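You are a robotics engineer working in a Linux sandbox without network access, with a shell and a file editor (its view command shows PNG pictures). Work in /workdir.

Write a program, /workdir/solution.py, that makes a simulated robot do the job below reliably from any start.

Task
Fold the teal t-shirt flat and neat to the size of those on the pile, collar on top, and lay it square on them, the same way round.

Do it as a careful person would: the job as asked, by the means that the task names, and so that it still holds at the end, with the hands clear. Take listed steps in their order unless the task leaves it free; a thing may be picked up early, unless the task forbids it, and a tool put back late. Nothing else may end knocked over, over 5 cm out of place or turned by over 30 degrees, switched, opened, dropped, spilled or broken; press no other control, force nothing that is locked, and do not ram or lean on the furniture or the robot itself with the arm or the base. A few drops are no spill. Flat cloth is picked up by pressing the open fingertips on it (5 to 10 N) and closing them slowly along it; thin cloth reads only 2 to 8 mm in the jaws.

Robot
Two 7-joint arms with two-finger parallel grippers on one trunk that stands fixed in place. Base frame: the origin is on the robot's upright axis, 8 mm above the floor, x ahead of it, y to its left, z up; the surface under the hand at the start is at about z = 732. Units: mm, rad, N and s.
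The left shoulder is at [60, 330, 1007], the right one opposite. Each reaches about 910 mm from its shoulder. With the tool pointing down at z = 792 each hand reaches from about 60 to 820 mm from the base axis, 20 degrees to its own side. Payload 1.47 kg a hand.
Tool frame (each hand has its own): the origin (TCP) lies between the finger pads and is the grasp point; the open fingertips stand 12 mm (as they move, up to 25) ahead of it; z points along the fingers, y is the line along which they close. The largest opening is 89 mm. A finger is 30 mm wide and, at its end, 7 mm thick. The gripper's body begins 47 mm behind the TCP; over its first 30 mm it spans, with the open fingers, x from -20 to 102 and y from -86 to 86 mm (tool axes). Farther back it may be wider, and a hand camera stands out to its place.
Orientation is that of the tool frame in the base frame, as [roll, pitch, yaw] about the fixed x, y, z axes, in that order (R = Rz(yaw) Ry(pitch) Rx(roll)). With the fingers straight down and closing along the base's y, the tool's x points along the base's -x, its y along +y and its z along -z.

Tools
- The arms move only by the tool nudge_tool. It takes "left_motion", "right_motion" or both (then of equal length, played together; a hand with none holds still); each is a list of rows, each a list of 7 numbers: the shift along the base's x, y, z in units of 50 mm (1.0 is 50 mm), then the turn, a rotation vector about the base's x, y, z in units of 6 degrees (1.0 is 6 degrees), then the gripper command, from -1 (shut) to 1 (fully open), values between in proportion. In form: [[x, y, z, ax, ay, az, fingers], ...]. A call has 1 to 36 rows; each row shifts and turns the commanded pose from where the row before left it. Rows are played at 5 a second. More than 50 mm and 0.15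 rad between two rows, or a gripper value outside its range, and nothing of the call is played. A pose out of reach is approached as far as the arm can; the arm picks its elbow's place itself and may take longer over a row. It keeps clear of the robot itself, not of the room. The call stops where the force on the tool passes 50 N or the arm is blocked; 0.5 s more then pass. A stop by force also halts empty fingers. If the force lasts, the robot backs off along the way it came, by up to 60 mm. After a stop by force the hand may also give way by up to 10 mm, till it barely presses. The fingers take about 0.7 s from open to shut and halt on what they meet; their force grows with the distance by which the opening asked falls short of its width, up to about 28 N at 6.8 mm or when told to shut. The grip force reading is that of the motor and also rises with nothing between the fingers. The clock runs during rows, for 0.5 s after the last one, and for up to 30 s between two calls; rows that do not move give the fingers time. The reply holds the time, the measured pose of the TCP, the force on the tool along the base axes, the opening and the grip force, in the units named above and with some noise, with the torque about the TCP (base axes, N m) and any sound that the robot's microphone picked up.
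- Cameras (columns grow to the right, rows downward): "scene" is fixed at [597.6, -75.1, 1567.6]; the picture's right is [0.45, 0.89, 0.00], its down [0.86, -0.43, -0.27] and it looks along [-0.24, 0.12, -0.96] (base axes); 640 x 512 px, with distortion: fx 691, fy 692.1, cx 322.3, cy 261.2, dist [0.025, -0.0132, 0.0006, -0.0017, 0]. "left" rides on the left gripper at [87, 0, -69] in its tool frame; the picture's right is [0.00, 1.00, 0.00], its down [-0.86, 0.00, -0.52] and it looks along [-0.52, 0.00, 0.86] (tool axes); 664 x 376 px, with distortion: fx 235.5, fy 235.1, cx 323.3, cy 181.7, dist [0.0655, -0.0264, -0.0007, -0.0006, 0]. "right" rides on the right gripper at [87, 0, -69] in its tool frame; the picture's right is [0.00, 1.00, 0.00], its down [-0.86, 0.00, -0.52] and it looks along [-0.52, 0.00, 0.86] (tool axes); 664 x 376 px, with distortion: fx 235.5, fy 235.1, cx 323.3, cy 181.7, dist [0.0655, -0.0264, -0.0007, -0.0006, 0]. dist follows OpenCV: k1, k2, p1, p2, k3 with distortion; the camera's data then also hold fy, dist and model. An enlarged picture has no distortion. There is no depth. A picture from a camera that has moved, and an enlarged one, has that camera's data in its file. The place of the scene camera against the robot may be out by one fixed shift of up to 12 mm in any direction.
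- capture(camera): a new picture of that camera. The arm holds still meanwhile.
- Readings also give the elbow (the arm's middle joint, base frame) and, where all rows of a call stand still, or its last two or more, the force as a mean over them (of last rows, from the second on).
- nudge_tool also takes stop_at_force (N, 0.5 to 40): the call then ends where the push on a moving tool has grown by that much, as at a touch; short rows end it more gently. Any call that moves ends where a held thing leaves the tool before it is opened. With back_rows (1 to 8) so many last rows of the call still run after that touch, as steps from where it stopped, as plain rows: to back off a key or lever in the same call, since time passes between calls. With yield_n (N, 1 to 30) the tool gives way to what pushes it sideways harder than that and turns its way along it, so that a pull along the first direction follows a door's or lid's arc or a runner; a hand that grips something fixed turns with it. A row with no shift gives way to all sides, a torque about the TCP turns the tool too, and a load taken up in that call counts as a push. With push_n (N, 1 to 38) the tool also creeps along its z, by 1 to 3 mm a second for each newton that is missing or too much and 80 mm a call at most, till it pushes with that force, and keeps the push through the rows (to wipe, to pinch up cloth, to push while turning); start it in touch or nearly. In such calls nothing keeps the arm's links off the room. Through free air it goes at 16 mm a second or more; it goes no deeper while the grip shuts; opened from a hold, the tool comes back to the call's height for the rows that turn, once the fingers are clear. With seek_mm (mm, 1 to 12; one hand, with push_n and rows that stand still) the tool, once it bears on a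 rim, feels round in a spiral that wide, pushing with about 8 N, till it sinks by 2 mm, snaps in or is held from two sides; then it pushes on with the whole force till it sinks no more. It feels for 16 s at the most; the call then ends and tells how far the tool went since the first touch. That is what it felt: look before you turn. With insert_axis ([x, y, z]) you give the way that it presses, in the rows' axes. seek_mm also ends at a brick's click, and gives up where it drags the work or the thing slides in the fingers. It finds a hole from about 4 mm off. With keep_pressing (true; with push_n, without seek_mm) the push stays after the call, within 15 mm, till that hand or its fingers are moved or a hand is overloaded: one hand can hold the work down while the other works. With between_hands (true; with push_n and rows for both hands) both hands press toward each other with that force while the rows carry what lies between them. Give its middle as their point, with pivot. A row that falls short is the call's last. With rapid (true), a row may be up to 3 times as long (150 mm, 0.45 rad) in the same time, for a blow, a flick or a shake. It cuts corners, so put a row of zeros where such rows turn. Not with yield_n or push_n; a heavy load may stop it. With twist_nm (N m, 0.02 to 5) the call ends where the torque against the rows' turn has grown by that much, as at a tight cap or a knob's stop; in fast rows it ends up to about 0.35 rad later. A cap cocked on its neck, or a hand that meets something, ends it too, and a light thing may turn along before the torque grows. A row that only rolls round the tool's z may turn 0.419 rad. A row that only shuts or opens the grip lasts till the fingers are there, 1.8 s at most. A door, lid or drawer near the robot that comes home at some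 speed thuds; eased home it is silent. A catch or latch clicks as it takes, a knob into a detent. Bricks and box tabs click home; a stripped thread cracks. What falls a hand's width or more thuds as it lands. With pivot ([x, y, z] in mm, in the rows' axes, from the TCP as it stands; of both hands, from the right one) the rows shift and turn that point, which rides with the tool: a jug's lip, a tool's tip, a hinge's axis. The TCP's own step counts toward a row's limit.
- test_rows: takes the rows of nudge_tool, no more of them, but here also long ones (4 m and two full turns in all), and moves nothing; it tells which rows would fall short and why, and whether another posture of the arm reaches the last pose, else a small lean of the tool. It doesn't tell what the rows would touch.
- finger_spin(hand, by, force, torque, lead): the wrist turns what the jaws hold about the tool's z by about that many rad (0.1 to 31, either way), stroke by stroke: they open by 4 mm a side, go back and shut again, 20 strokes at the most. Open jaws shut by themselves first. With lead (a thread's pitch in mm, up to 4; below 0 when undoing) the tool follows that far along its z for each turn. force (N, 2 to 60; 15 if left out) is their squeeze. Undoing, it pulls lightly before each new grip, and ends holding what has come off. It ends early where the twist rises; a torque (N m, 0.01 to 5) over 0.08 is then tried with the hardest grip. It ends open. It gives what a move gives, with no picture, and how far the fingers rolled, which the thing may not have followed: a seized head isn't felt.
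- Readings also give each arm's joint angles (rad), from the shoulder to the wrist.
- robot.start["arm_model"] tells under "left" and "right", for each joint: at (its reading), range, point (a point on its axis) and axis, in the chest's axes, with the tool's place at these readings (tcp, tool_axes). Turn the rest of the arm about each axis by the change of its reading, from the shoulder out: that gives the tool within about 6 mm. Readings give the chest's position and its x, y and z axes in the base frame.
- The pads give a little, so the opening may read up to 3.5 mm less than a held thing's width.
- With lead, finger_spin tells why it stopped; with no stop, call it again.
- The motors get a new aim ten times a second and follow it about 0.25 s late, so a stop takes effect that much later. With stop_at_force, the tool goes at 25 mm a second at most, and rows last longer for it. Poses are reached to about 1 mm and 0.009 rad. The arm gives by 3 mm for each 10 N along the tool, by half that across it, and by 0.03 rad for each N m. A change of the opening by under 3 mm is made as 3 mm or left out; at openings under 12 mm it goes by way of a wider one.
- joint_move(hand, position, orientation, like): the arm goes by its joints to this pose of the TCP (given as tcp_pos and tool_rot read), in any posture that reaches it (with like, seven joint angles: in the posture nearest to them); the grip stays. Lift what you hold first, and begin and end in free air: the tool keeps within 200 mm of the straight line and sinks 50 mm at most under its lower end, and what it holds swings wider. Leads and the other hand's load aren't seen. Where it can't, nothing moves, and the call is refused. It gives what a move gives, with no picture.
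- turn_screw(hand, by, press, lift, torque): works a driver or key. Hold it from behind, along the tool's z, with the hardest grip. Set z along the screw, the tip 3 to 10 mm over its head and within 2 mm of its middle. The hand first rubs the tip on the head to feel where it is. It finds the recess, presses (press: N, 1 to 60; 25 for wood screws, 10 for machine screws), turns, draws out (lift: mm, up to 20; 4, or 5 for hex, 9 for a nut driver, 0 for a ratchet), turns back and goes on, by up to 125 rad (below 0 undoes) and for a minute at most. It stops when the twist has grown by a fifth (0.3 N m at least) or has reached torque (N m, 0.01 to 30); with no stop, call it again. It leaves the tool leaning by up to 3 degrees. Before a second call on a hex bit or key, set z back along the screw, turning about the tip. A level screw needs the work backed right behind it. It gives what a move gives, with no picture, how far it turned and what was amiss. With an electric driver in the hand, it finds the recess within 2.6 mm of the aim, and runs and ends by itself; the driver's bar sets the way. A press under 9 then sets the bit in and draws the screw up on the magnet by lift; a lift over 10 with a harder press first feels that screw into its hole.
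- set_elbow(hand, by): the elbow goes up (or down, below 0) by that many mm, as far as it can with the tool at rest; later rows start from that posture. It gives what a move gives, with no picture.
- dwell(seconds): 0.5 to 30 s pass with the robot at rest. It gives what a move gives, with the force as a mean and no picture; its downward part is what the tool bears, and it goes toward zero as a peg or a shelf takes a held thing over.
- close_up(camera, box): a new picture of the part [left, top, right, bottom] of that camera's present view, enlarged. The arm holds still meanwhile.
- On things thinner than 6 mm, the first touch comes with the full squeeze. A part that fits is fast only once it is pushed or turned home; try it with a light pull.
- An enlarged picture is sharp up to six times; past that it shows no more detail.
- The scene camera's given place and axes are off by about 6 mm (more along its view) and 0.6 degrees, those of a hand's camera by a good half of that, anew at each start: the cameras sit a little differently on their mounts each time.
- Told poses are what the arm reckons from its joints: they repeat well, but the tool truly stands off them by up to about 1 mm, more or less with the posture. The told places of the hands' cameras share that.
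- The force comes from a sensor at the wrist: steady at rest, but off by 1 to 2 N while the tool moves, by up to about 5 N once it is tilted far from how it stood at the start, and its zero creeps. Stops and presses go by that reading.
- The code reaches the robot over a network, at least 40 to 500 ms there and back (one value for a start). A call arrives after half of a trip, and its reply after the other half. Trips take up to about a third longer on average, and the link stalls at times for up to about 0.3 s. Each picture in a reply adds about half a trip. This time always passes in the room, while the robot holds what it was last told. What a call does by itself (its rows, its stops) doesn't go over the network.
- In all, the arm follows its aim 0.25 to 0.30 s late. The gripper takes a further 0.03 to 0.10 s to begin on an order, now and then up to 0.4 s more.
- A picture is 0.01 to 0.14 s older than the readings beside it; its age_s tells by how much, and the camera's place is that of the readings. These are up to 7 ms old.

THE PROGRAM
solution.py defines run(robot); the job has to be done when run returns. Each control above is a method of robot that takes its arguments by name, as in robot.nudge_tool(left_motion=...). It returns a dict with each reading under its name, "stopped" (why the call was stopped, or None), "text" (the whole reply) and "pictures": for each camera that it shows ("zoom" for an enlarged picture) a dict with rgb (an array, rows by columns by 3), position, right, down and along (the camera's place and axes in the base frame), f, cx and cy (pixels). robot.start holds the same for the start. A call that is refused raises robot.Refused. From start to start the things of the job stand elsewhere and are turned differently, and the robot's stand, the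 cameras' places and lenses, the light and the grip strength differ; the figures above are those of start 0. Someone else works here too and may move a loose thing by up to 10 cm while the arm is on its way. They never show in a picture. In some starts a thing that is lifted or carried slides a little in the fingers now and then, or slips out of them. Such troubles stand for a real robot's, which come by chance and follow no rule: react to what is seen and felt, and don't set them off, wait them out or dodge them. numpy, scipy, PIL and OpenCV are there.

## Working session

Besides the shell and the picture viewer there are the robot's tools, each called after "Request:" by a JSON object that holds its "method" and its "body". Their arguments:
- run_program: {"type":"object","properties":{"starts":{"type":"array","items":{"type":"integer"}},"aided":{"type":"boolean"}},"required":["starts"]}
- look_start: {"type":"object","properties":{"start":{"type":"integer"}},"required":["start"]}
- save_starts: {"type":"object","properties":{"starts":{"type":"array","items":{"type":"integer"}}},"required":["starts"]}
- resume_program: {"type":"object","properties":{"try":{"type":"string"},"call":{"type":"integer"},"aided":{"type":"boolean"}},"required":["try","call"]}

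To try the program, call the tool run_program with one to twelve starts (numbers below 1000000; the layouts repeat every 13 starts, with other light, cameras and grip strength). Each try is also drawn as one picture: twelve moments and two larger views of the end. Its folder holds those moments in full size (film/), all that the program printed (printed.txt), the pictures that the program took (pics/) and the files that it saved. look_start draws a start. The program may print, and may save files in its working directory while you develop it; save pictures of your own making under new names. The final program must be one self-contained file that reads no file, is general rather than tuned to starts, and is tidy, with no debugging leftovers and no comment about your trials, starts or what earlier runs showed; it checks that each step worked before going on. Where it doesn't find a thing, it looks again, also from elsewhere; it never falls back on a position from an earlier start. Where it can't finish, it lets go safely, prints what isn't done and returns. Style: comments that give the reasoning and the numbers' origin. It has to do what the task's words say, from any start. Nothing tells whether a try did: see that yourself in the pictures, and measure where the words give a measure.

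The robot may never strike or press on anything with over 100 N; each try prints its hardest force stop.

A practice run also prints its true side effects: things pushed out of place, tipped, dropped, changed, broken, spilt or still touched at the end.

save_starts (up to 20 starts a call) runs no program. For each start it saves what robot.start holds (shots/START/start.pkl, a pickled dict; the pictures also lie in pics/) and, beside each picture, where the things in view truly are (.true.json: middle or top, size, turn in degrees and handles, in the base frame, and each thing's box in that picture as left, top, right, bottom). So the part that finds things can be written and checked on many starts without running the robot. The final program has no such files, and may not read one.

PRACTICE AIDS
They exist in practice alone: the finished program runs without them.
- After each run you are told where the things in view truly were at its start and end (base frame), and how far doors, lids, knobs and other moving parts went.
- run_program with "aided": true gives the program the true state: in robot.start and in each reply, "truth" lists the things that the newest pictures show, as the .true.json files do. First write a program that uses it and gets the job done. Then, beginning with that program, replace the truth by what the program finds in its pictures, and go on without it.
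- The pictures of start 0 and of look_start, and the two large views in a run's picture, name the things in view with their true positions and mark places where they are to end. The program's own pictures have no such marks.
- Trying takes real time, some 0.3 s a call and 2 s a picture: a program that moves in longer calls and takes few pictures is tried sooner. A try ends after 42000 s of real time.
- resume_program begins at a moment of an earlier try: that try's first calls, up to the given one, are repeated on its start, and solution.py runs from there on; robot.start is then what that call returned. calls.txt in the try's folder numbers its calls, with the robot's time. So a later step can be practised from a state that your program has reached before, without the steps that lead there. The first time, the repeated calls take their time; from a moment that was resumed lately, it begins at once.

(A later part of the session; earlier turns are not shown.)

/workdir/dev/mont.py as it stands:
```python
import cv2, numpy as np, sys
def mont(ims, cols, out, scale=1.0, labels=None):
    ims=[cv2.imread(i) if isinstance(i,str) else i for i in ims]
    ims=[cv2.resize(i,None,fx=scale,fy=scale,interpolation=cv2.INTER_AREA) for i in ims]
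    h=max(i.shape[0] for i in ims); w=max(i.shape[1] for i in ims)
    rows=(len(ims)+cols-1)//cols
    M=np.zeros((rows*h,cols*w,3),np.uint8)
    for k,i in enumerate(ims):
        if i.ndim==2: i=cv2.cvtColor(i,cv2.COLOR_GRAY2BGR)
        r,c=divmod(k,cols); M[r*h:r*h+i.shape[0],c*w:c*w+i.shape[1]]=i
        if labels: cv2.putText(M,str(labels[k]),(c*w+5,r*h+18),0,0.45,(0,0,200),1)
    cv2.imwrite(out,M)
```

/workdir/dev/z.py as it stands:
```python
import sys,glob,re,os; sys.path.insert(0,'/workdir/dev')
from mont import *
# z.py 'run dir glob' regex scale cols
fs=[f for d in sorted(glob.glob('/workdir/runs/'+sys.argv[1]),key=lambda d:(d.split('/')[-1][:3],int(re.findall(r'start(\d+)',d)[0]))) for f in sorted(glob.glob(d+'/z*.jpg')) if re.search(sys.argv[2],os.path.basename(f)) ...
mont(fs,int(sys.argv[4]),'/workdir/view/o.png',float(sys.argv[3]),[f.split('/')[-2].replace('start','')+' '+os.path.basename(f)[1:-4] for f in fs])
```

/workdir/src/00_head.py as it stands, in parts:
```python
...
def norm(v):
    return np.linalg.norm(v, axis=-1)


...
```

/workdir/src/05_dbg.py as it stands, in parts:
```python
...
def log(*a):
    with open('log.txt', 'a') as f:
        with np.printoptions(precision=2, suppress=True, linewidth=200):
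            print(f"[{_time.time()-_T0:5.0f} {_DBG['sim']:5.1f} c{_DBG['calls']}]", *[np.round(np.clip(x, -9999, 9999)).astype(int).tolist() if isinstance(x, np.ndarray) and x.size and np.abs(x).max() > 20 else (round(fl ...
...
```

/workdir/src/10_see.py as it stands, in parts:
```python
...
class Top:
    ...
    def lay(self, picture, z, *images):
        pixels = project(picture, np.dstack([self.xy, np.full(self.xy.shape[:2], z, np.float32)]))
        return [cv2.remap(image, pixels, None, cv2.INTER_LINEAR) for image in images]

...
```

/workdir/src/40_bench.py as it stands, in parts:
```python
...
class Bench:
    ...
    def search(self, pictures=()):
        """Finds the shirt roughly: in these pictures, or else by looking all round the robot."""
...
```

View /workdir/view/o.png

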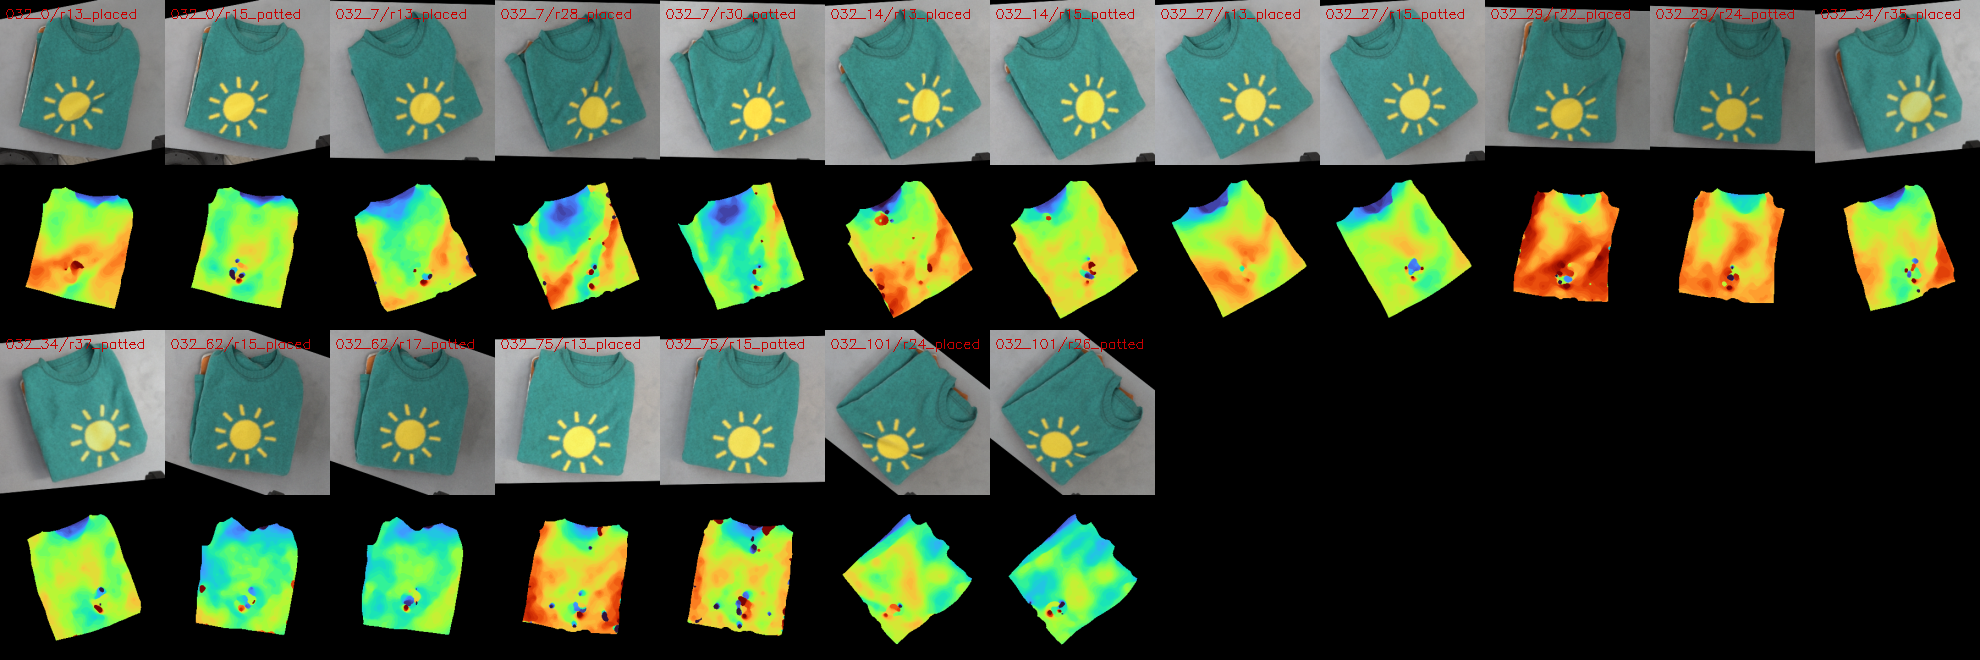

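```bash
cd /workdir; grep -vE "^\[[^]]*\]   [lr] " runs/032_start21/log.txt | cut -c1-150 | sed -n 2,22p; ls runs/032_start21/pics | grep png | tr '\n' ' '; python3 dev/z.py '032_start[24][89]' 'shou|side1|side-1|again' 0.5 6; cp view/o.png view/a.png; python3 -c "
import sys; sys.path.insert(0,'dev')
from mont import *
import glob
fs=sorted(glob.glob('runs/032_start21/pics/*.png'))[:9]
mont(fs,3,'view/o.png',0.8,[f[-14:] for f in fs])"
```

```text
[    2   3.8 c1]   jm left [ 0.4 -0.3 -0.2  2.   0.3  0.9 -0.1]
[    4   7.4 c2]   jm right [ 0.4 -0.3 -0.2  2.   0.4  0.8 -0.1]
[    6   7.4 c4] heap [642, 28, 721]
[   10  13.3 c6]    ! stopped in row 8 (left hand): the force on the tool changed by as much as was asked; the commanded pose now lies on the row's li
[   10  13.3 c6] felt 721.12 742.44
[   13  16.6 c9] pile [709, -270] 17.95 6.24 [176, 212] {'name': 'folded orange t-shirt', 'centre': [712.0, -269.0, 774.0], 'size': [189.0, 229.0, 21.
[   14  18.2 c11] pile [708, -270] 18.45 5.22 [178, 215] {'name': 'folded orange t-shirt', 'centre': [712.0, -269.0, 774.0], 'size': [189.0, 229.0, 21
[   16  20.5 c13] pile [708, -271] 18.0 6.24 [176, 212] {'name': 'folded orange t-shirt', 'centre': [712.0, -269.0, 774.0], 'size': [189.0, 229.0, 21.
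[   18  21.9 c15] pile [708, -271] 19.05 5.91 [176, 214] {'name': 'folded orange t-shirt', 'centre': [712.0, -269.0, 774.0], 'size': [189.0, 229.0, 21
[   22  26.0 c19] pile [709, -270] 18.34 6.21 [176, 212] {'name': 'folded orange t-shirt', 'centre': [712.0, -269.0, 774.0], 'size': [189.0, 229.0, 21
[   24  28.4 c21] pile [708, -270] 18.48 5.17 [178, 215] {'name': 'folded orange t-shirt', 'centre': [712.0, -269.0, 774.0], 'size': [189.0, 229.0, 21
[   26  30.0 c23] pile [708, -270] 18.11 6.26 [176, 212] {'name': 'folded orange t-shirt', 'centre': [712.0, -269.0, 774.0], 'size': [189.0, 229.0, 21
[   28  32.2 c25] pile [708, -270] 18.29 5.81 [176, 214] {'name': 'folded orange t-shirt', 'centre': [712.0, -269.0, 774.0], 'size': [189.0, 229.0, 21
[   34  38.1 c29] pile [708, -270] 18.51 6.39 [175, 212] {'name': 'folded orange t-shirt', 'centre': [712.0, -269.0, 774.0], 'size': [189.0, 229.0, 21
[   35  39.8 c31] pile [708, -269] 18.34 5.2 [178, 215] {'name': 'folded orange t-shirt', 'centre': [712.0, -269.0, 774.0], 'size': [189.0, 229.0, 21.
[   37  42.2 c33] pile [709, -271] 18.34 6.3 [175, 212] {'name': 'folded orange t-shirt', 'centre': [712.0, -269.0, 774.0], 'size': [189.0, 229.0, 21.
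[   39  44.4 c35] pile [708, -270] 18.77 5.66 [176, 215] {'name': 'folded orange t-shirt', 'centre': [712.0, -269.0, 774.0], 'size': [189.0, 229.0, 21
[   39  44.4 c35] Traceback (most recent call last):
  File "solution.py", line 1705, in run
    job.survey()
    ~~~~~~~~~~^^
000_left.png 000_right.png 000_scene.png 004_left.png 005_right.png 011_right.png 013_right.png 016_right.png 018_right.png 021_right.png 023_right.png 025_right.png 028_right.png 030_right.png 033_left.png 035_right.png 037_right.png 040_right.png 042_right.png 
```

View /workdir/view/o.png

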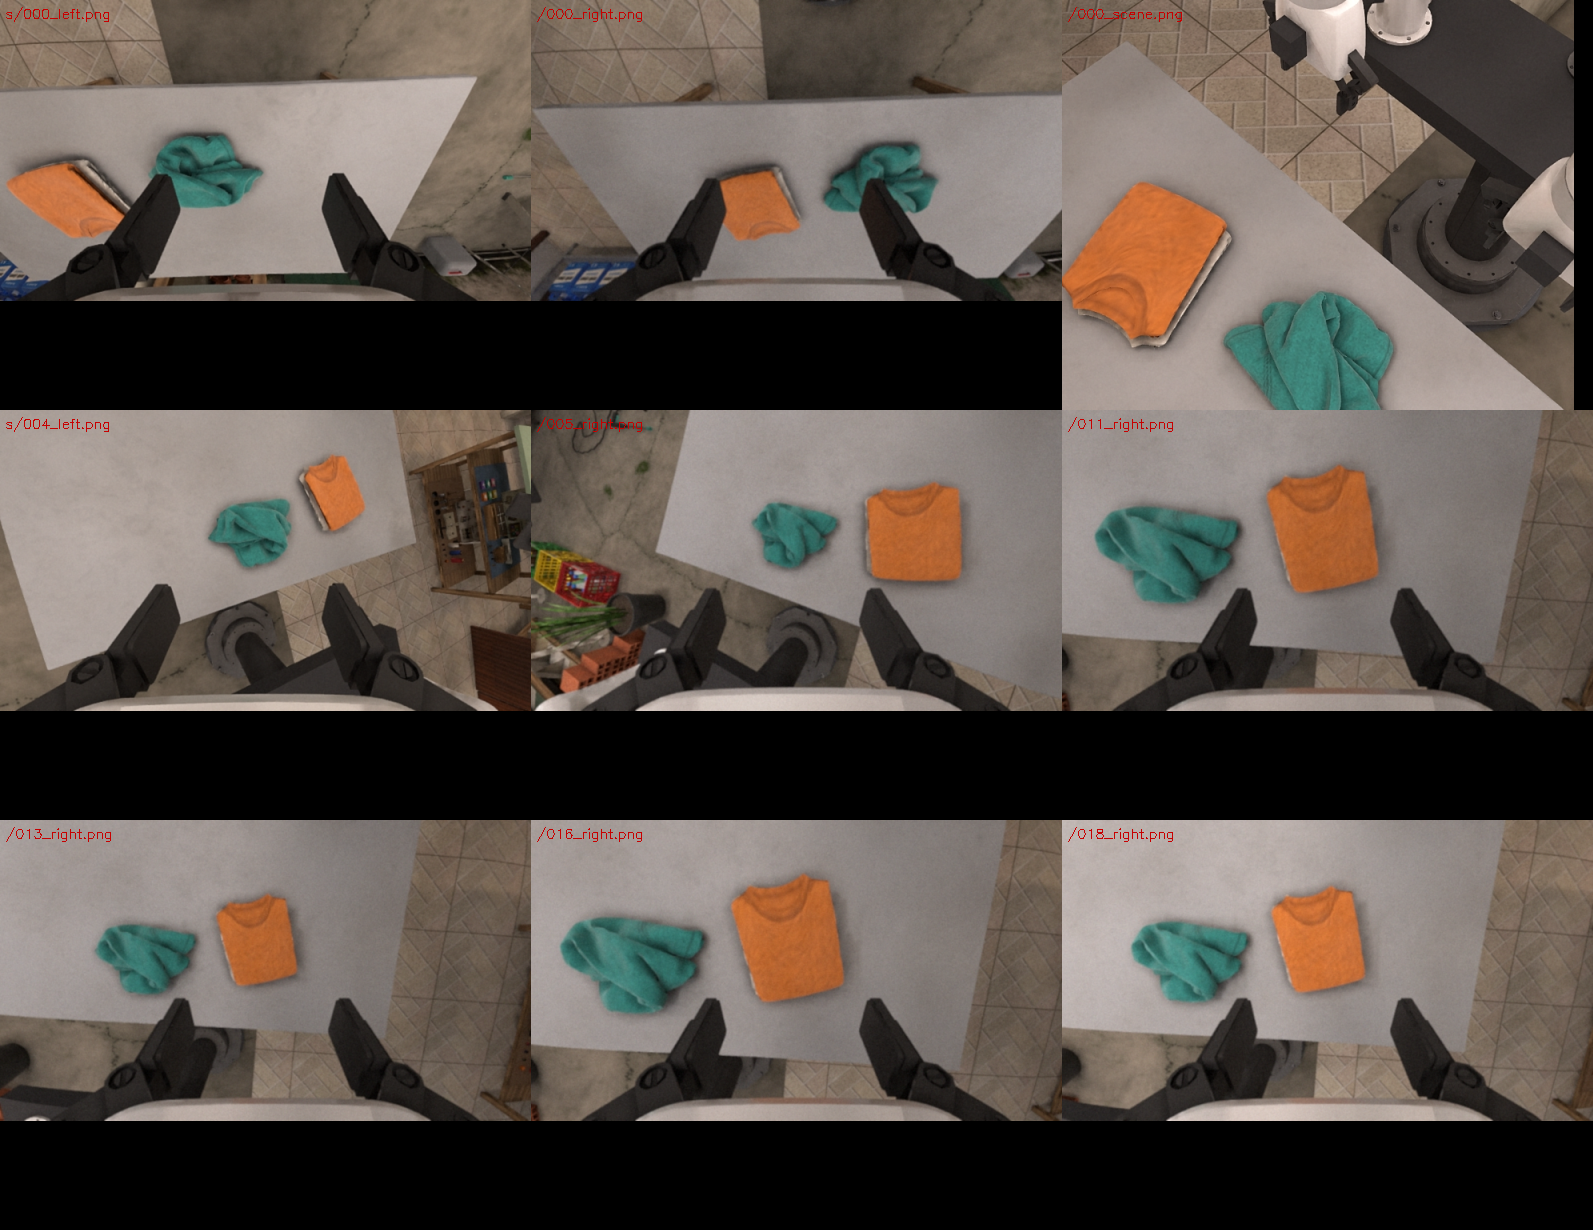

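View /workdir/view/a.png

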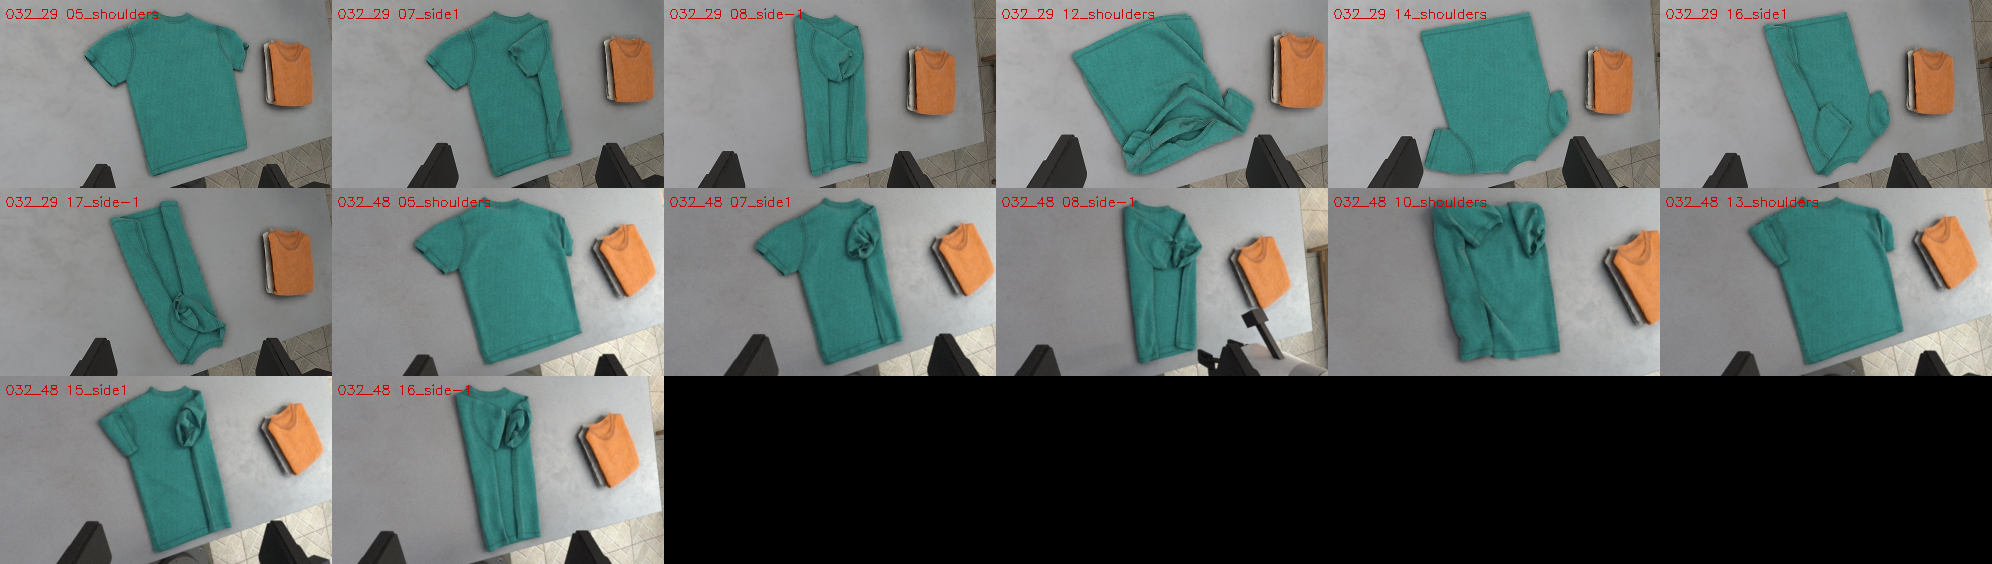

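```bash
cd /workdir && python3 - <<'E'
import glob,re,numpy as np
rows=[];P=[]
for f in sorted(glob.glob('runs/02[789]_*/log.txt')+glob.glob('runs/032_*/log.txt')):
    prev=None;first=True
    for l in open(f):
        m=re.search(r'\] pile \[(.*?)\] (\S+) (\S+) \[(.*?)\] (\{.*)',l)
        if m and first: first=False; t=eval(m[5]); P.append(m[4].replace(', ','x')+str((np.array(eval(m[1]))-t['centre'][:2]).astype(int).tolist()).replace(' ',''))
        m=re.search(r'\] grips \S+ (.*)',l)
        if m: g={h[0][0]:h[1:] for h in eval(m[1])}
        m=re.search(r'\] lay \[(-?\d+), (-?\d+)\] (\S+) \[\s*(\S+)\s+(\S+)\s*\] (\S+)',l)
        if m: lay=[float(x) for x in m.groups()]
        m=re.search(r'\] span (\S+)',l)
        if m: span=float(m[1])
        m=re.search(r'truth (\w+) (\{.*)',l)
        if m:
            t=eval(m[2]); h=np.mean(t['own_corners'][:2],0)[:2]; n=np.array(t['neck'][:2]); a=(n-h)/np.linalg.norm(n-h)
            c=sorted(t['own_corners'][2:],key=lambda p:-p[1]); cur=[(int(abs(np.cross(a,p[:2]-h))),int((p[:2]-h)@a)) for p in np.array(c)]
            if m[1]=='shoulders' and lay[2]<110 and lay[3]<0:
                for k,hd in enumerate('lr'): rows.append((hd,g[hd][0]*(1 if hd=='l' else -1),g[hd][1],f[6:-8].replace('start',''),int(span),prev[k],cur[k]))
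            prev=cur
print(*P)
R=sorted(rows); n=len(R)//2
for a,b in zip(R[:n],R[n:]): print('%-56s'%' '.join(map(str,a)),*b)
E
```

```text
179x217[-4,1] 180x217[0,3] 184x221[3,-2] 181x218[-3,1] 182x220[0,-1] 179x215[-3,-5] 179x218[1,2] 187x226[2,2] 182x218[-1,3] 181x218[2,6] 182x219[-3,4] 185x222[4,3] 183x220[-1,0] 178x217[-4,1] 183x222[3,-2] 181x218[-4,1] 182x219[0,-1] 180x216[1,2] 182x219[-5,4] 180x217[-1,3] 181x218[-1,3] 182x219[2,5] 185x222[3,3] 183x221[-3,-2] 183x220[-2,0] 179x216[-4,2] 184x223[-4,3] 182x219[0,-1] 180x217[-4,-1] 182x221[1,-1] 182x220[-5,4] 180x217[-1,3] 182x219[-1,3] 181x220[2,6] 185x223[3,3] 184x221[-2,-2] 182x221[0,0] 178x215[3,-2] 184x222[-2,2] 176x212[-3,-1] 183x222[-2,1] 185x223[-2,0] 181x219[1,2] 183x221[-1,2] 178x215[0,4] 182x220[-3,4] 182x221[-6,-3] 179x215[3,0]
l -70 18 29_36 354 (214, 340) (243, 334)                 r -70 0 29_13 339 (227, 309) (233, 336)
l -68 24 29_1 332 (188, 242) (178, 263)                  r -66 0 28_6 344 (208, 320) (223, 325)
l -68 41 32_62 346 (145, 325) (206, 328)                 r -66 0 32_7 346 (215, 319) (236, 332)
l -67 12 27_10 349 (142, 346) (157, 376)                 r -66 6 28_5 332 (203, 302) (230, 325)
l -66 12 29_10 348 (139, 346) (155, 374)                 r -66 11 27_22 348 (214, 311) (241, 331)
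l -65 6 32_0 347 (158, 289) (201, 310)                   r -66 41 27_8 347 (209, 308) (228, 330)
l -65 12 28_10 356 (138, 355) (159, 374)                 r -65 0 27_35 358 (210, 314) (232, 327)
l -64 24 32_48 258 (52, 319) (34, 286)                   r -65 0 28_9 350 (218, 314) (231, 324)
l -63 0 29_13 328 (151, 308) (242, 335)                  r -65 6 32_14 351 (215, 295) (235, 321)
l -60 0 28_1 347 (229, 328) (242, 334)                   r -65 12 32_48 343 (181, 279) (147, 315)
l -60 0 29_6 354 (231, 323) (242, 333)                   r -65 41 32_34 350 (220, 328) (232, 328)
l -60 0 32_27 336 (169, 333) (221, 324)                  r -64 0 27_6 352 (205, 309) (225, 324)
l -60 29 28_22 320 (235, 343) (200, 316)                 r -64 0 27_7 334 (208, 307) (242, 334)
l -59 0 27_11 351 (163, 297) (236, 326)                  r -64 0 28_12 353 (168, 291) (214, 313)
l -59 0 27_7 331 (235, 332) (238, 329)                   r -64 0 29_26 348 (221, 334) (235, 330)
l -59 0 29_4 341 (226, 330) (235, 331)                   r -64 0 32_75 348 (217, 331) (231, 324)
l -59 0 32_29 344 (200, 293) (239, 338)                  r -63 0 27_28 343 (215, 316) (233, 331)
l -59 11 28_8 348 (232, 302) (238, 334)                  r -63 0 27_5 353 (212, 307) (232, 321)
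l -59 18 29_4 330 (235, 331) (239, 332)                  r -63 0 29_5 348 (220, 314) (244, 324)
l -59 29 27_22 329 (190, 326) (179, 314)                 r -63 6 28_22 350 (232, 325) (245, 328)
l -58 0 27_3 342 (168, 312) (236, 338)                   r -63 6 28_4 355 (216, 322) (229, 326)
l -58 0 28_3 351 (164, 316) (243, 334)                   r -63 35 32_34 331 (232, 328) (232, 317)
l -58 0 29_9 357 (189, 325) (230, 329)                   r -63 41 29_8 355 (220, 315) (229, 321)
l -58 6 29_1 332 (178, 263) (172, 273)                   r -62 0 27_12 355 (183, 302) (200, 321)
l -58 29 28_22 329 (200, 316) (165, 320)                 r -62 0 28_3 351 (219, 323) (235, 314)
l -57 0 27_12 355 (211, 339) (242, 336)                  r -62 0 29_9 357 (221, 310) (236, 329)
l -57 0 27_28 343 (159, 349) (190, 336)                  r -62 6 27_11 351 (217, 315) (227, 324)
l -57 0 28_22 350 (222, 338) (235, 343)                  r -62 24 29_1 332 (231, 322) (232, 322)
l -57 0 28_4 355 (140, 355) (161, 369)                   r -62 35 28_22 329 (244, 332) (236, 331)
l -57 18 32_34 331 (144, 363) (238, 329)                 r -61 0 27_3 342 (225, 326) (238, 325)
l -56 0 27_5 353 (182, 338) (232, 330)                   r -61 0 32_29 344 (210, 318) (221, 323)
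l -56 0 27_6 352 (137, 332) (154, 365)                   r -61 6 29_4 341 (202, 305) (224, 326)
l -56 0 27_7 334 (142, 294) (235, 332)                   r -61 6 32_27 336 (173, 296) (198, 317)
l -56 0 28_12 353 (172, 313) (243, 335)                  r -61 12 27_7 331 (242, 334) (236, 324)
l -56 0 29_26 348 (172, 336) (244, 343)                  r -61 29 29_4 330 (224, 326) (211, 309)
l -56 0 29_5 348 (141, 315) (188, 317)                   r -61 35 28_8 348 (217, 310) (235, 329)
l -56 0 32_75 348 (224, 334) (238, 329)                  r -60 0 28_1 347 (222, 322) (232, 330)
l -56 6 29_8 355 (223, 324) (243, 334)                   r -60 0 29_6 354 (220, 322) (234, 324)
l -55 0 27_35 358 (139, 334) (156, 362)                  r -60 29 28_22 320 (245, 328) (244, 332)
l -55 0 28_9 350 (133, 342) (157, 368)                   r -60 36 27_22 329 (241, 331) (238, 326)
l -55 0 32_14 351 (134, 314) (237, 330)                  r -58 0 29_13 328 (233, 336) (236, 334)
l -55 12 32_34 350 (132, 347) (144, 363)                 r -58 6 32_48 258 (74, 270) (108, 242)
l -54 0 27_22 348 (165, 326) (190, 326)                  r -55 0 28_10 356 (210, 323) (228, 322)
l -54 0 27_8 347 (143, 283) (184, 304)                   r -55 6 32_0 347 (208, 329) (233, 326)
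l -54 0 28_6 344 (149, 304) (196, 305)                   r -54 0 29_10 348 (221, 321) (242, 326)
l -54 0 32_48 343 (226, 312) (244, 333)                  r -53 0 27_10 349 (217, 320) (240, 323)
l -54 0 32_7 346 (170, 275) (236, 324)                   r -52 0 32_62 346 (224, 323) (227, 333)
l -53 0 28_5 332 (150, 283) (179, 314)                   r -50 0 29_36 354 (203, 311) (222, 325)
l -49 0 29_13 339 (106, 287) (151, 308)                  r -40 36 32_48 332 (183, 311) (187, 316)
l -42 41 32_48 332 (149, 366) (160, 376)                 r -33 6 29_1 332 (194, 300) (231, 322)
l -18 0 29_1 331 (156, 223) (188, 242)                   r 63 0 32_34 221 (61, 292) (61, 195)
l 66 0 32_34 221 (38, 285) (13, 204)                     r 78 0 29_1 331 (203, 241) (194, 300)<stdin>:17: DeprecationWarning: Arrays of 2-dimensional vectors are deprecated. Use arrays of 3-dimensional vectors instead. (deprecated in NumPy 2.0)
```

```bash
cd /workdir && python3 dev/z.py '032_start34' '^z(0[4-9]|1[0-9]|2[0-2]|3[0-3])_[^r]' 0.42 7; grep -E "\] (grips|lay |flat\?|half|no way|side |restart|setback|widths|span|size)" runs/032_start34/log.txt | sed -E 's/^\[[^]]*\] //; s/, /,/g' | cut -c1-110 | sed -n '4,18p;31,47p'
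```

```text
grips 2.28 [('left',55,0,0),('right',-52,0,0)]
lay [461,130] 90.0 [1. 0.] 232.05
span 264.45
flat? 3.9 184.69 660.24 135604.0 -12.5
grips 1.98 [('left',-55,12,11),('right',65,41,42)]
lay [776,130] 90.0 [-1.  0.] 296.59
span 350.7
flat? 6.45 192.17 77.82 136712.0 -17.5
grips 1.96 [('left',-57,18,17),('right',63,35,36)]
lay [776,130] 90.0 [-1.  0.] 304.38
span 331.31
flat? 4.71 238.44 91.23 141960.0 -12.5
grips 2.07 [('left',62,0,0),('right',-55,0,0)]
lay [461,130] 90.0 [1. 0.] 263.44
setback the right hand has no cloth
lay [506,70] 90.0 [1. 0.] 299.11
span 333.95
flat? 3.0 240.75 27.94 142548.0 -2.5
side [247,309]
side [155,45]
grips 2.59 [('right',13,41,55),('left',-1,18,42)]
widths 3.27 426.59 [[77,82,82,85,89],[147,158,155,235,157]]
side [-233,305]
side [-156,45]
grips 2.74 [('left',-1,0,28),('right',44,35,40)]
widths 8.92 418.71 [[86,88,85,92,91],[16,66,89,90,86]]
setback the shirt no longer lies flat
widths 8.43 418.39 [[87,89,85,92,90],[13,65,89,91,88]]
restart the shirt no longer lies flat
flat? 22.61 85.34 31.74 65352.0 -2.5
no way [24,24] 0 0
no way [24,24] 0 0
```

View /workdir/view/o.png

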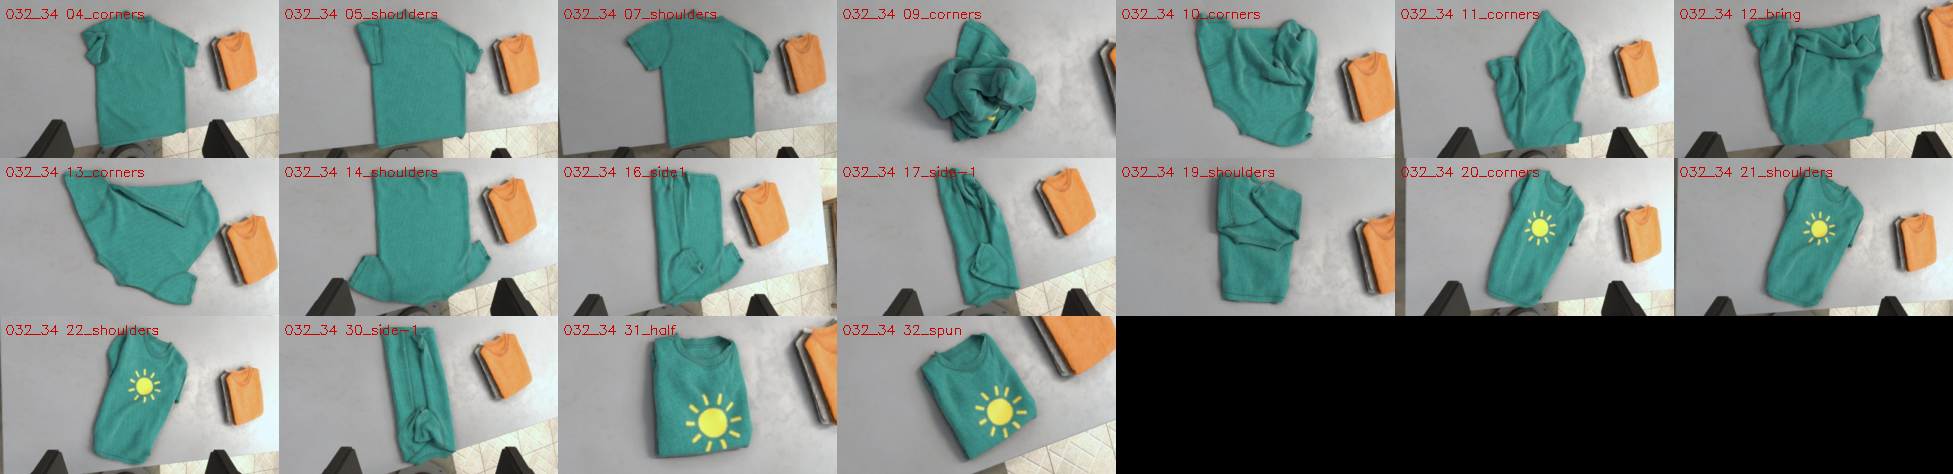

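```bash
cd /workdir && wc -l src/*.py solution.py && cat src/00_head.py src/05_dbg.py src/10_see.py
```

```text
    75 src/00_head.py
    69 src/05_dbg.py
   162 src/10_see.py
   258 src/20_arms.py
   166 src/30_shirt.py
   501 src/40_bench.py
   486 src/50_job.py
    68 src/59_xlib.py
     9 src/60_x.py
    12 src/70_resume.py
    20 src/80_x.py
  1717 solution.py
  3543 total
import contextlib
import functools
import itertools
import re

import cv2
import numpy as np
from scipy import ndimage, optimize
from scipy.spatial import cKDTree
from scipy.spatial.transform import Rotation

HANDS = ("left", "right")
OTHER = {"left": "right", "right": "left"}
UP = np.array([0.0, 0.0, 1.0])


class Setback(Exception):
    """A step did not work; the shirt can be taken up again from where it lies."""


class OutOfReach(Setback):
    """A step cannot be done in the way asked; nothing has moved."""


class GiveUp(Exception):
    """The job cannot be finished."""


# ------------------------------------------------------------------ geometry

def norm(v):
    return np.linalg.norm(v, axis=-1)


def unit(v):
    return np.asarray(v, float) / max(norm(v), 1e-9)


def direction(angle):
    return np.stack([np.cos(angle), np.sin(angle)], -1)


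def bearing(v):
    v = np.asarray(v)
    return np.arctan2(v[..., 1], v[..., 0])


def wrap(angle):
    return (angle + np.pi) % (2 * np.pi) - np.pi


def leftward(v):
    """v turned by a quarter turn, anticlockwise as seen from above."""
    v = np.asarray(v)
    return np.stack([-v[..., 1], v[..., 0]], -1)


def turn(axis, angle):
    return Rotation.from_rotvec(np.asarray(axis, float) * angle).as_matrix()


def turn_between(start, end):
    return Rotation.from_matrix(end @ start.T).as_rotvec()


def swing(towards, angle):
    """The turn that swings downward-pointing fingertips towards a level direction."""
    return turn([towards[1], -towards[0], 0.0], angle)


def tool(heading, lean=0.0):
    """Fingers down, camera side towards heading, tips swung that way by lean."""
    return swing(direction(heading), lean) @ turn(UP, heading) @ np.diag([1.0, -1.0, -1.0])


import time as _time, pickle as _pickle
_T0 = _time.time()
_DBG = dict(n=0, calls=0, sim=0.0, truth=None)
def log(*a):
    with open('log.txt', 'a') as f:
        with np.printoptions(precision=2, suppress=True, linewidth=200):
            print(f"[{_time.time()-_T0:5.0f} {_DBG['sim']:5.1f} c{_DBG['calls']}]", *[np.round(np.clip(x, -9999, 9999)).astype(int).tolist() if isinstance(x, np.ndarray) and x.size and np.abs(x).max() > 20 else (round(float(x), 2) if isinstance(x, (float, np.floating)) else x) for x in a], file=f)
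def note(reply):
    _DBG['calls'] += 1
    _DBG['sim'] = reply.get('time', _DBG['sim'])
    for t in reply.get('truth') or []:
        if 'teal' in t['name']: _DBG['truth'] = t
        if 'orange' in t['name']: _DBG['pile'] = t
def dump(name, obj):
    _pickle.dump(obj, open(name + '.pkl', 'wb'))
def show(name, top, rgb, lines=(), points=()):
    im = np.ascontiguousarray(rgb[..., ::-1]).copy()
    for l in lines:
        cv2.polylines(im, [np.round(top.pixel(np.asarray(l)[..., :2])).astype(np.int32)], True, (0, 255, 255), 1)
    for p in points:
        cv2.circle(im, tuple(int(v) for v in np.round(top.pixel(np.asarray(p)[:2]))), 4, (255, 0, 255), 1)
    t = _DBG['truth']
    if t:
        for p, c in zip(t['own_corners'] + [t['neck']], [(0, 0, 255), (0, 0, 255), (255, 0, 0), (255, 0, 0), (255, 255, 255)]):
            cv2.circle(im, tuple(int(v) for v in np.round(top.pixel(np.array(p[:2])))), 2, c, -1)
        log('truth', name, {k: v for k, v in t.items() if k not in ('name', 'box')})
    _DBG['n'] += 1
    cv2.imwrite(f"v{_DBG['n']:02d}_{name}.jpg", im.transpose(1, 0, 2)[::-1, ::-1], [cv2.IMWRITE_JPEG_QUALITY, 92])


VARIANTS = {}
def record(job, sight, picture, hand, height):
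    name = _DBG.get('name', 'heap')
    log('look', name, sight.area, sight.print_area, sight.whole)
    show(name, sight.top, sight.rgb, [], []); dump(f"s{_DBG['n']:02d}", dict(mask=np.packbits(sight.mask), origin=sight.top.origin, truth=_DBG['truth'], z=job.z, name=name, print_area=sight.print_area, call=_DBG['calls'] + 1,
        table=job.table_edge, pile=(job.pile.origin, job.pile.angle), pile_height=job.pile_height, hands=job.hands, where=job.where, shirt=_DBG.get('shirt')))
    px = project(picture, np.c_[sight.edge, np.full(len(sight.edge), job.z + height)]); px = px[px[:, 0] > -5000]
    lo, hi = np.maximum(px.min(0) - 16, 0), np.minimum(px.max(0) + 16, (663, 375))
    cv2.imwrite(f"z{_DBG['n']:02d}_{name}.jpg", job.arms.picture(hand, [int(v) for v in (*lo, *hi)])['rgb'][..., ::-1])
def side_view(job, hand):
    target = job.at(job.pile.origin, 50)
    job.arms.go([({hand: job.arms.viewpoint(hand, job.at(job.pile.place((200, 110)), 290), target)}, BRISK)])
    p = job.arms.picture(hand); c = project(p, target[None])[0]; r = 150 * p['f'] / norm(target - p['position'])
    cv2.imwrite(f"z{_DBG['n']:02d}_xside.jpg", job.arms.picture(hand, [int(v) for v in (max(c[0]-1.3*r, 0), max(c[1]-r, 0), min(c[0]+1.3*r, 663), min(c[1]+r, 375))])['rgb'][..., ::-1])
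    job.arms.go([(job.viewpoints(job.pile.origin, hand), BRISK)])


def spy(job, name, step):
    hand = OTHER[list(step)[0]]
    if hand not in job.hands: return
    target = list(step.values())[0].point - 40 * UP
    eye = job.at((min(target[0], 520) - 150, target[1] + 380), 330)
    job.arms.go([({hand: job.arms.viewpoint(hand, eye, target)}, BRISK)])
    p = job.arms.picture(hand); c = project(p, target[None])[0]; r = 150 * p['f'] / norm(target - p['position'])
    cv2.imwrite(f"z{_DBG['n']:02d}_x{name}.jpg", job.arms.picture(hand, [int(v) for v in (max(c[0]-1.3*r, 0), max(c[1]-r, 0), min(c[0]+1.3*r, 663), min(c[1]+r, 375))])['rgb'][..., ::-1])




def stereo(job, name, place, ground, height=300, base=80, half=140):
    hand = job.nearer(place); arms = job.arms; views = job.viewpoints(place, hand, ground + height); pose = views[hand]; pics = []
    for s in (-0.5, 0.5):
        arms.go([({**views, hand: pose.moved(s * base * pose.rot[:, 1])}, BRISK)])
        p = arms.picture(hand); px = project(p, [job.at(place + half * direction(a), ground + 20) for a in np.arange(0, 6.3, 0.3)])
        lo, hi = np.maximum(px.min(0), 0), np.minimum(px.max(0), (663, 375))
        q = arms.picture(hand, [int(v) for v in (*lo, *hi)]); q.pop('clear'); pics.append(q)
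    _DBG['n'] += 1
    dump(f"r{_DBG['n']:02d}_{name}", dict(pics=pics, place=place, z=job.z + ground, truth=_DBG['truth'], half=half))
    cv2.imwrite(f"z{_DBG['n']:02d}_r{name}.jpg", q['rgb'][..., ::-1])
# ------------------------------------------------------------------- pictures

def project(picture, points):
    """Pixels of base-frame points; far outside the picture for points that it cannot show."""
    rel = np.asarray(points, np.float32) - np.float32(picture["position"])
    depth = rel @ np.float32(picture["along"])
    x, y = (np.clip(rel @ np.float32(picture[axis]) / np.maximum(depth, 1), -5, 5) for axis in ("right", "down"))
    k1, k2, p1, p2, k3 = (float(k) for k in picture.get("dist", np.zeros(5)))
    r2 = x * x + y * y
    gain = 1 + r2 * (k1 + r2 * (k2 + r2 * k3))
    u = picture["cx"] + picture["f"] * (x * gain + 2 * p1 * x * y + p2 * (r2 + 2 * x * x))
    v = picture["cy"] + picture.get("fy", picture["f"]) * (y * gain + p1 * (r2 + 2 * y * y) + 2 * p2 * x * y)
    pixels = np.stack([u, v], -1).astype(np.float32)
    pixels[(depth < 1) | (gain < 0.9)] = -1e4  # past the picture's corners the lens model folds back
    return pixels


def rays(picture, pixels):
    """Base-frame directions of sight through pixels."""
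    matrix = np.array([[picture["f"], 0, picture["cx"]],
                       [0, picture.get("fy", picture["f"]), picture["cy"]], [0, 0, 1]])
    flat = cv2.undistortPoints(np.array(pixels, float).reshape(-1, 1, 2), matrix,
                               np.array(picture.get("dist", np.zeros(5)), float))[:, 0]
    return flat @ np.array([picture["right"], picture["down"]]) + picture["along"]


def on_plane(picture, pixels, z):
    """Where the sight lines through pixels meet the level plane at height z."""
    sight = rays(picture, pixels)
    eye = np.asarray(picture["position"])
    return (eye + sight * ((z - eye[2]) / np.minimum(sight[:, 2:], -1e-3)))[:, :2]


def meeting_point(eyes, sights):
    """The point nearest to several sight lines."""
    across = [np.eye(3) - np.outer(unit(s), unit(s)) for s in sights]
    return np.linalg.lstsq(sum(across), sum(a @ e for a, e in zip(across, eyes)), rcond=None)[0]


def balanced(picture):
    """The picture without its colour cast, judged by its bright greyish pixels (the table top)."""
    pixels = picture["rgb"][::4, ::4].reshape(-1, 3).astype(np.float32)
    bright = pixels.max(1)
    grey = (np.ptp(pixels, axis=1) < 0.22 * bright) & (bright > 90) & (bright < 250)
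    if grey.mean() < 0.03:
        return picture
    cast = np.median(pixels[grey] / pixels[grey].mean(1, keepdims=True), 0)
    return dict(picture, rgb=np.clip(picture["rgb"] / cast + 0.5, 0, 255).astype(np.uint8))


def tealness(rgb):
    """How far red falls short of green and blue: about 0.5 on teal, 0 on grey, in any light."""
    red, green, blue = cv2.split(cv2.GaussianBlur(rgb, (3, 3), 0.7).astype(np.float32))
    score = (np.minimum(green, blue) - red) / (np.maximum(green, blue) + 8)
    return np.where((blue > 0.6 * green) & (blue < 1.35 * green), score, 0)


TEAL = 0.2  # a pixel that is half shirt and half (brighter) table scores about this


def disc(radius):
    return cv2.getStructuringElement(cv2.MORPH_ELLIPSE, (2 * int(radius) + 1,) * 2)


def opened(mask, radius):
    return cv2.morphologyEx(mask.astype(np.uint8), cv2.MORPH_OPEN, disc(radius)) > 0


def grown(mask, radius):
    return cv2.dilate(mask.astype(np.uint8), disc(radius)) > 0


def largest(mask):
    count, labels, stats, _ = cv2.connectedComponentsWithStats(mask.astype(np.uint8))
    return labels == 1 + np.argmax(stats[1:, cv2.CC_STAT_AREA]) if count > 1 else mask.astype(bool)


def middle_pixel(mask):
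    return np.argwhere(mask).mean(0)[::-1]


def shirt_pixels(picture):
    return largest(opened(tealness(picture["rgb"]) > TEAL, 2))


class Top:
    """A square grid on a level plane, on which pictures are laid as if seen from straight above."""

    def __init__(self, centre, half, pitch):
        self.pitch = pitch
        self.size = int(2 * half / pitch)
        self.origin = np.asarray(centre[:2], float) - half
        steps = np.arange(self.size, dtype=np.float32)
        self.xy = self.point(np.stack(np.meshgrid(steps, steps), -1)).astype(np.float32)

    def point(self, pixel):
        return self.origin + np.asarray(pixel) * self.pitch

    def pixel(self, point):
        return (np.asarray(point) - self.origin) / self.pitch

    def lay(self, picture, z, *images):
        pixels = project(picture, np.dstack([self.xy, np.full(self.xy.shape[:2], z, np.float32)]))
        return [cv2.remap(image, pixels, None, cv2.INTER_LINEAR) for image in images]

    def read(self, image, points):
        index = np.clip(np.rint(self.pixel(points)).astype(int), 0, self.size - 1)
        return image[index[..., 1], index[..., 0]]

    def fill(self, polygon):
        mask = np.zeros((self.size, self.size), np.uint8)
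        cv2.fillPoly(mask, [np.rint(self.pixel(polygon) * 16).astype(np.int32)], 1, shift=4)
        return mask > 0

    def outline(self, mask):
        """The mask's outer edge, anticlockwise as seen from above."""
        found = cv2.findContours(mask.astype(np.uint8), cv2.RETR_EXTERNAL, cv2.CHAIN_APPROX_NONE)[0]
        edge = max(found, key=cv2.contourArea)
        return self.point(edge[::1 if cv2.contourArea(edge, True) > 0 else -1, 0])

    def depth(self, mask):
        """Distance to the mask's edge in mm: above zero inside, below outside."""
        inside, outside = (cv2.distanceTransform(m.astype(np.uint8), cv2.DIST_L2, 5) for m in (mask, ~mask))
        return np.where(mask, inside - 0.5, 0.5 - outside) * self.pitch

    def area(self, mask):
        return mask.sum() * self.pitch ** 2


def heights(top, pictures, z):
    """How high the cloth stands over z: at that height two pictures, laid on a level plane, show the same weave."""
    def blurred(image, sigma):
        return cv2.GaussianBlur(image, (0, 0), sigma)

    def weave(picture):
        shade = np.log(picture["rgb"].sum(2, dtype=np.float32) + 20)
        fine = blurred(shade, 0.8) - blurred(shade, 3)
        return fine / np.sqrt(blurred(fine ** 2, 4) + 1e-6)

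    weaves = [(picture, weave(picture)) for picture in pictures]
    match = np.array([blurred(np.prod([top.lay(picture, z + height, image)[0] for picture, image in weaves], 0), 5)
                      for height in range(70)])
    # Cloth correlates by about 0.6. The smooth print shows too little to go by, and counts as low.
    return cv2.medianBlur(np.uint8(match.argmax(0) * (match.max(0) > 0.35)), 11)


def table_pixels(rgb, shirt, clear):
    """The smooth patch round the shirt that has the colour of the shirt's surroundings."""
    shade = np.log(cv2.GaussianBlur(rgb, (0, 0), 1.5).astype(np.float32) + 8)
    ring = grown(shirt, 22) & ~grown(shirt, 10) & clear
    if not ring.any():
        return ring
    change = shade - np.median(shade[ring], 0)
    light = change.mean(2)
    slope = np.hypot(*np.gradient(light))
    # Lamps and lens change the brightness across the top by far more than its tint, but slowly.
    alike = (norm(change - light[..., None]) < 0.06) & (np.abs(light) < 0.5) & (slope < 0.015) & clear
    labels = cv2.connectedComponents(opened(alike, 4).astype(np.uint8))[1]
    votes = np.bincount(labels[ring], minlength=2)[1:]
    return labels == 1 + np.argmax(votes) if votes.any() else np.zeros_like(ring)
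```

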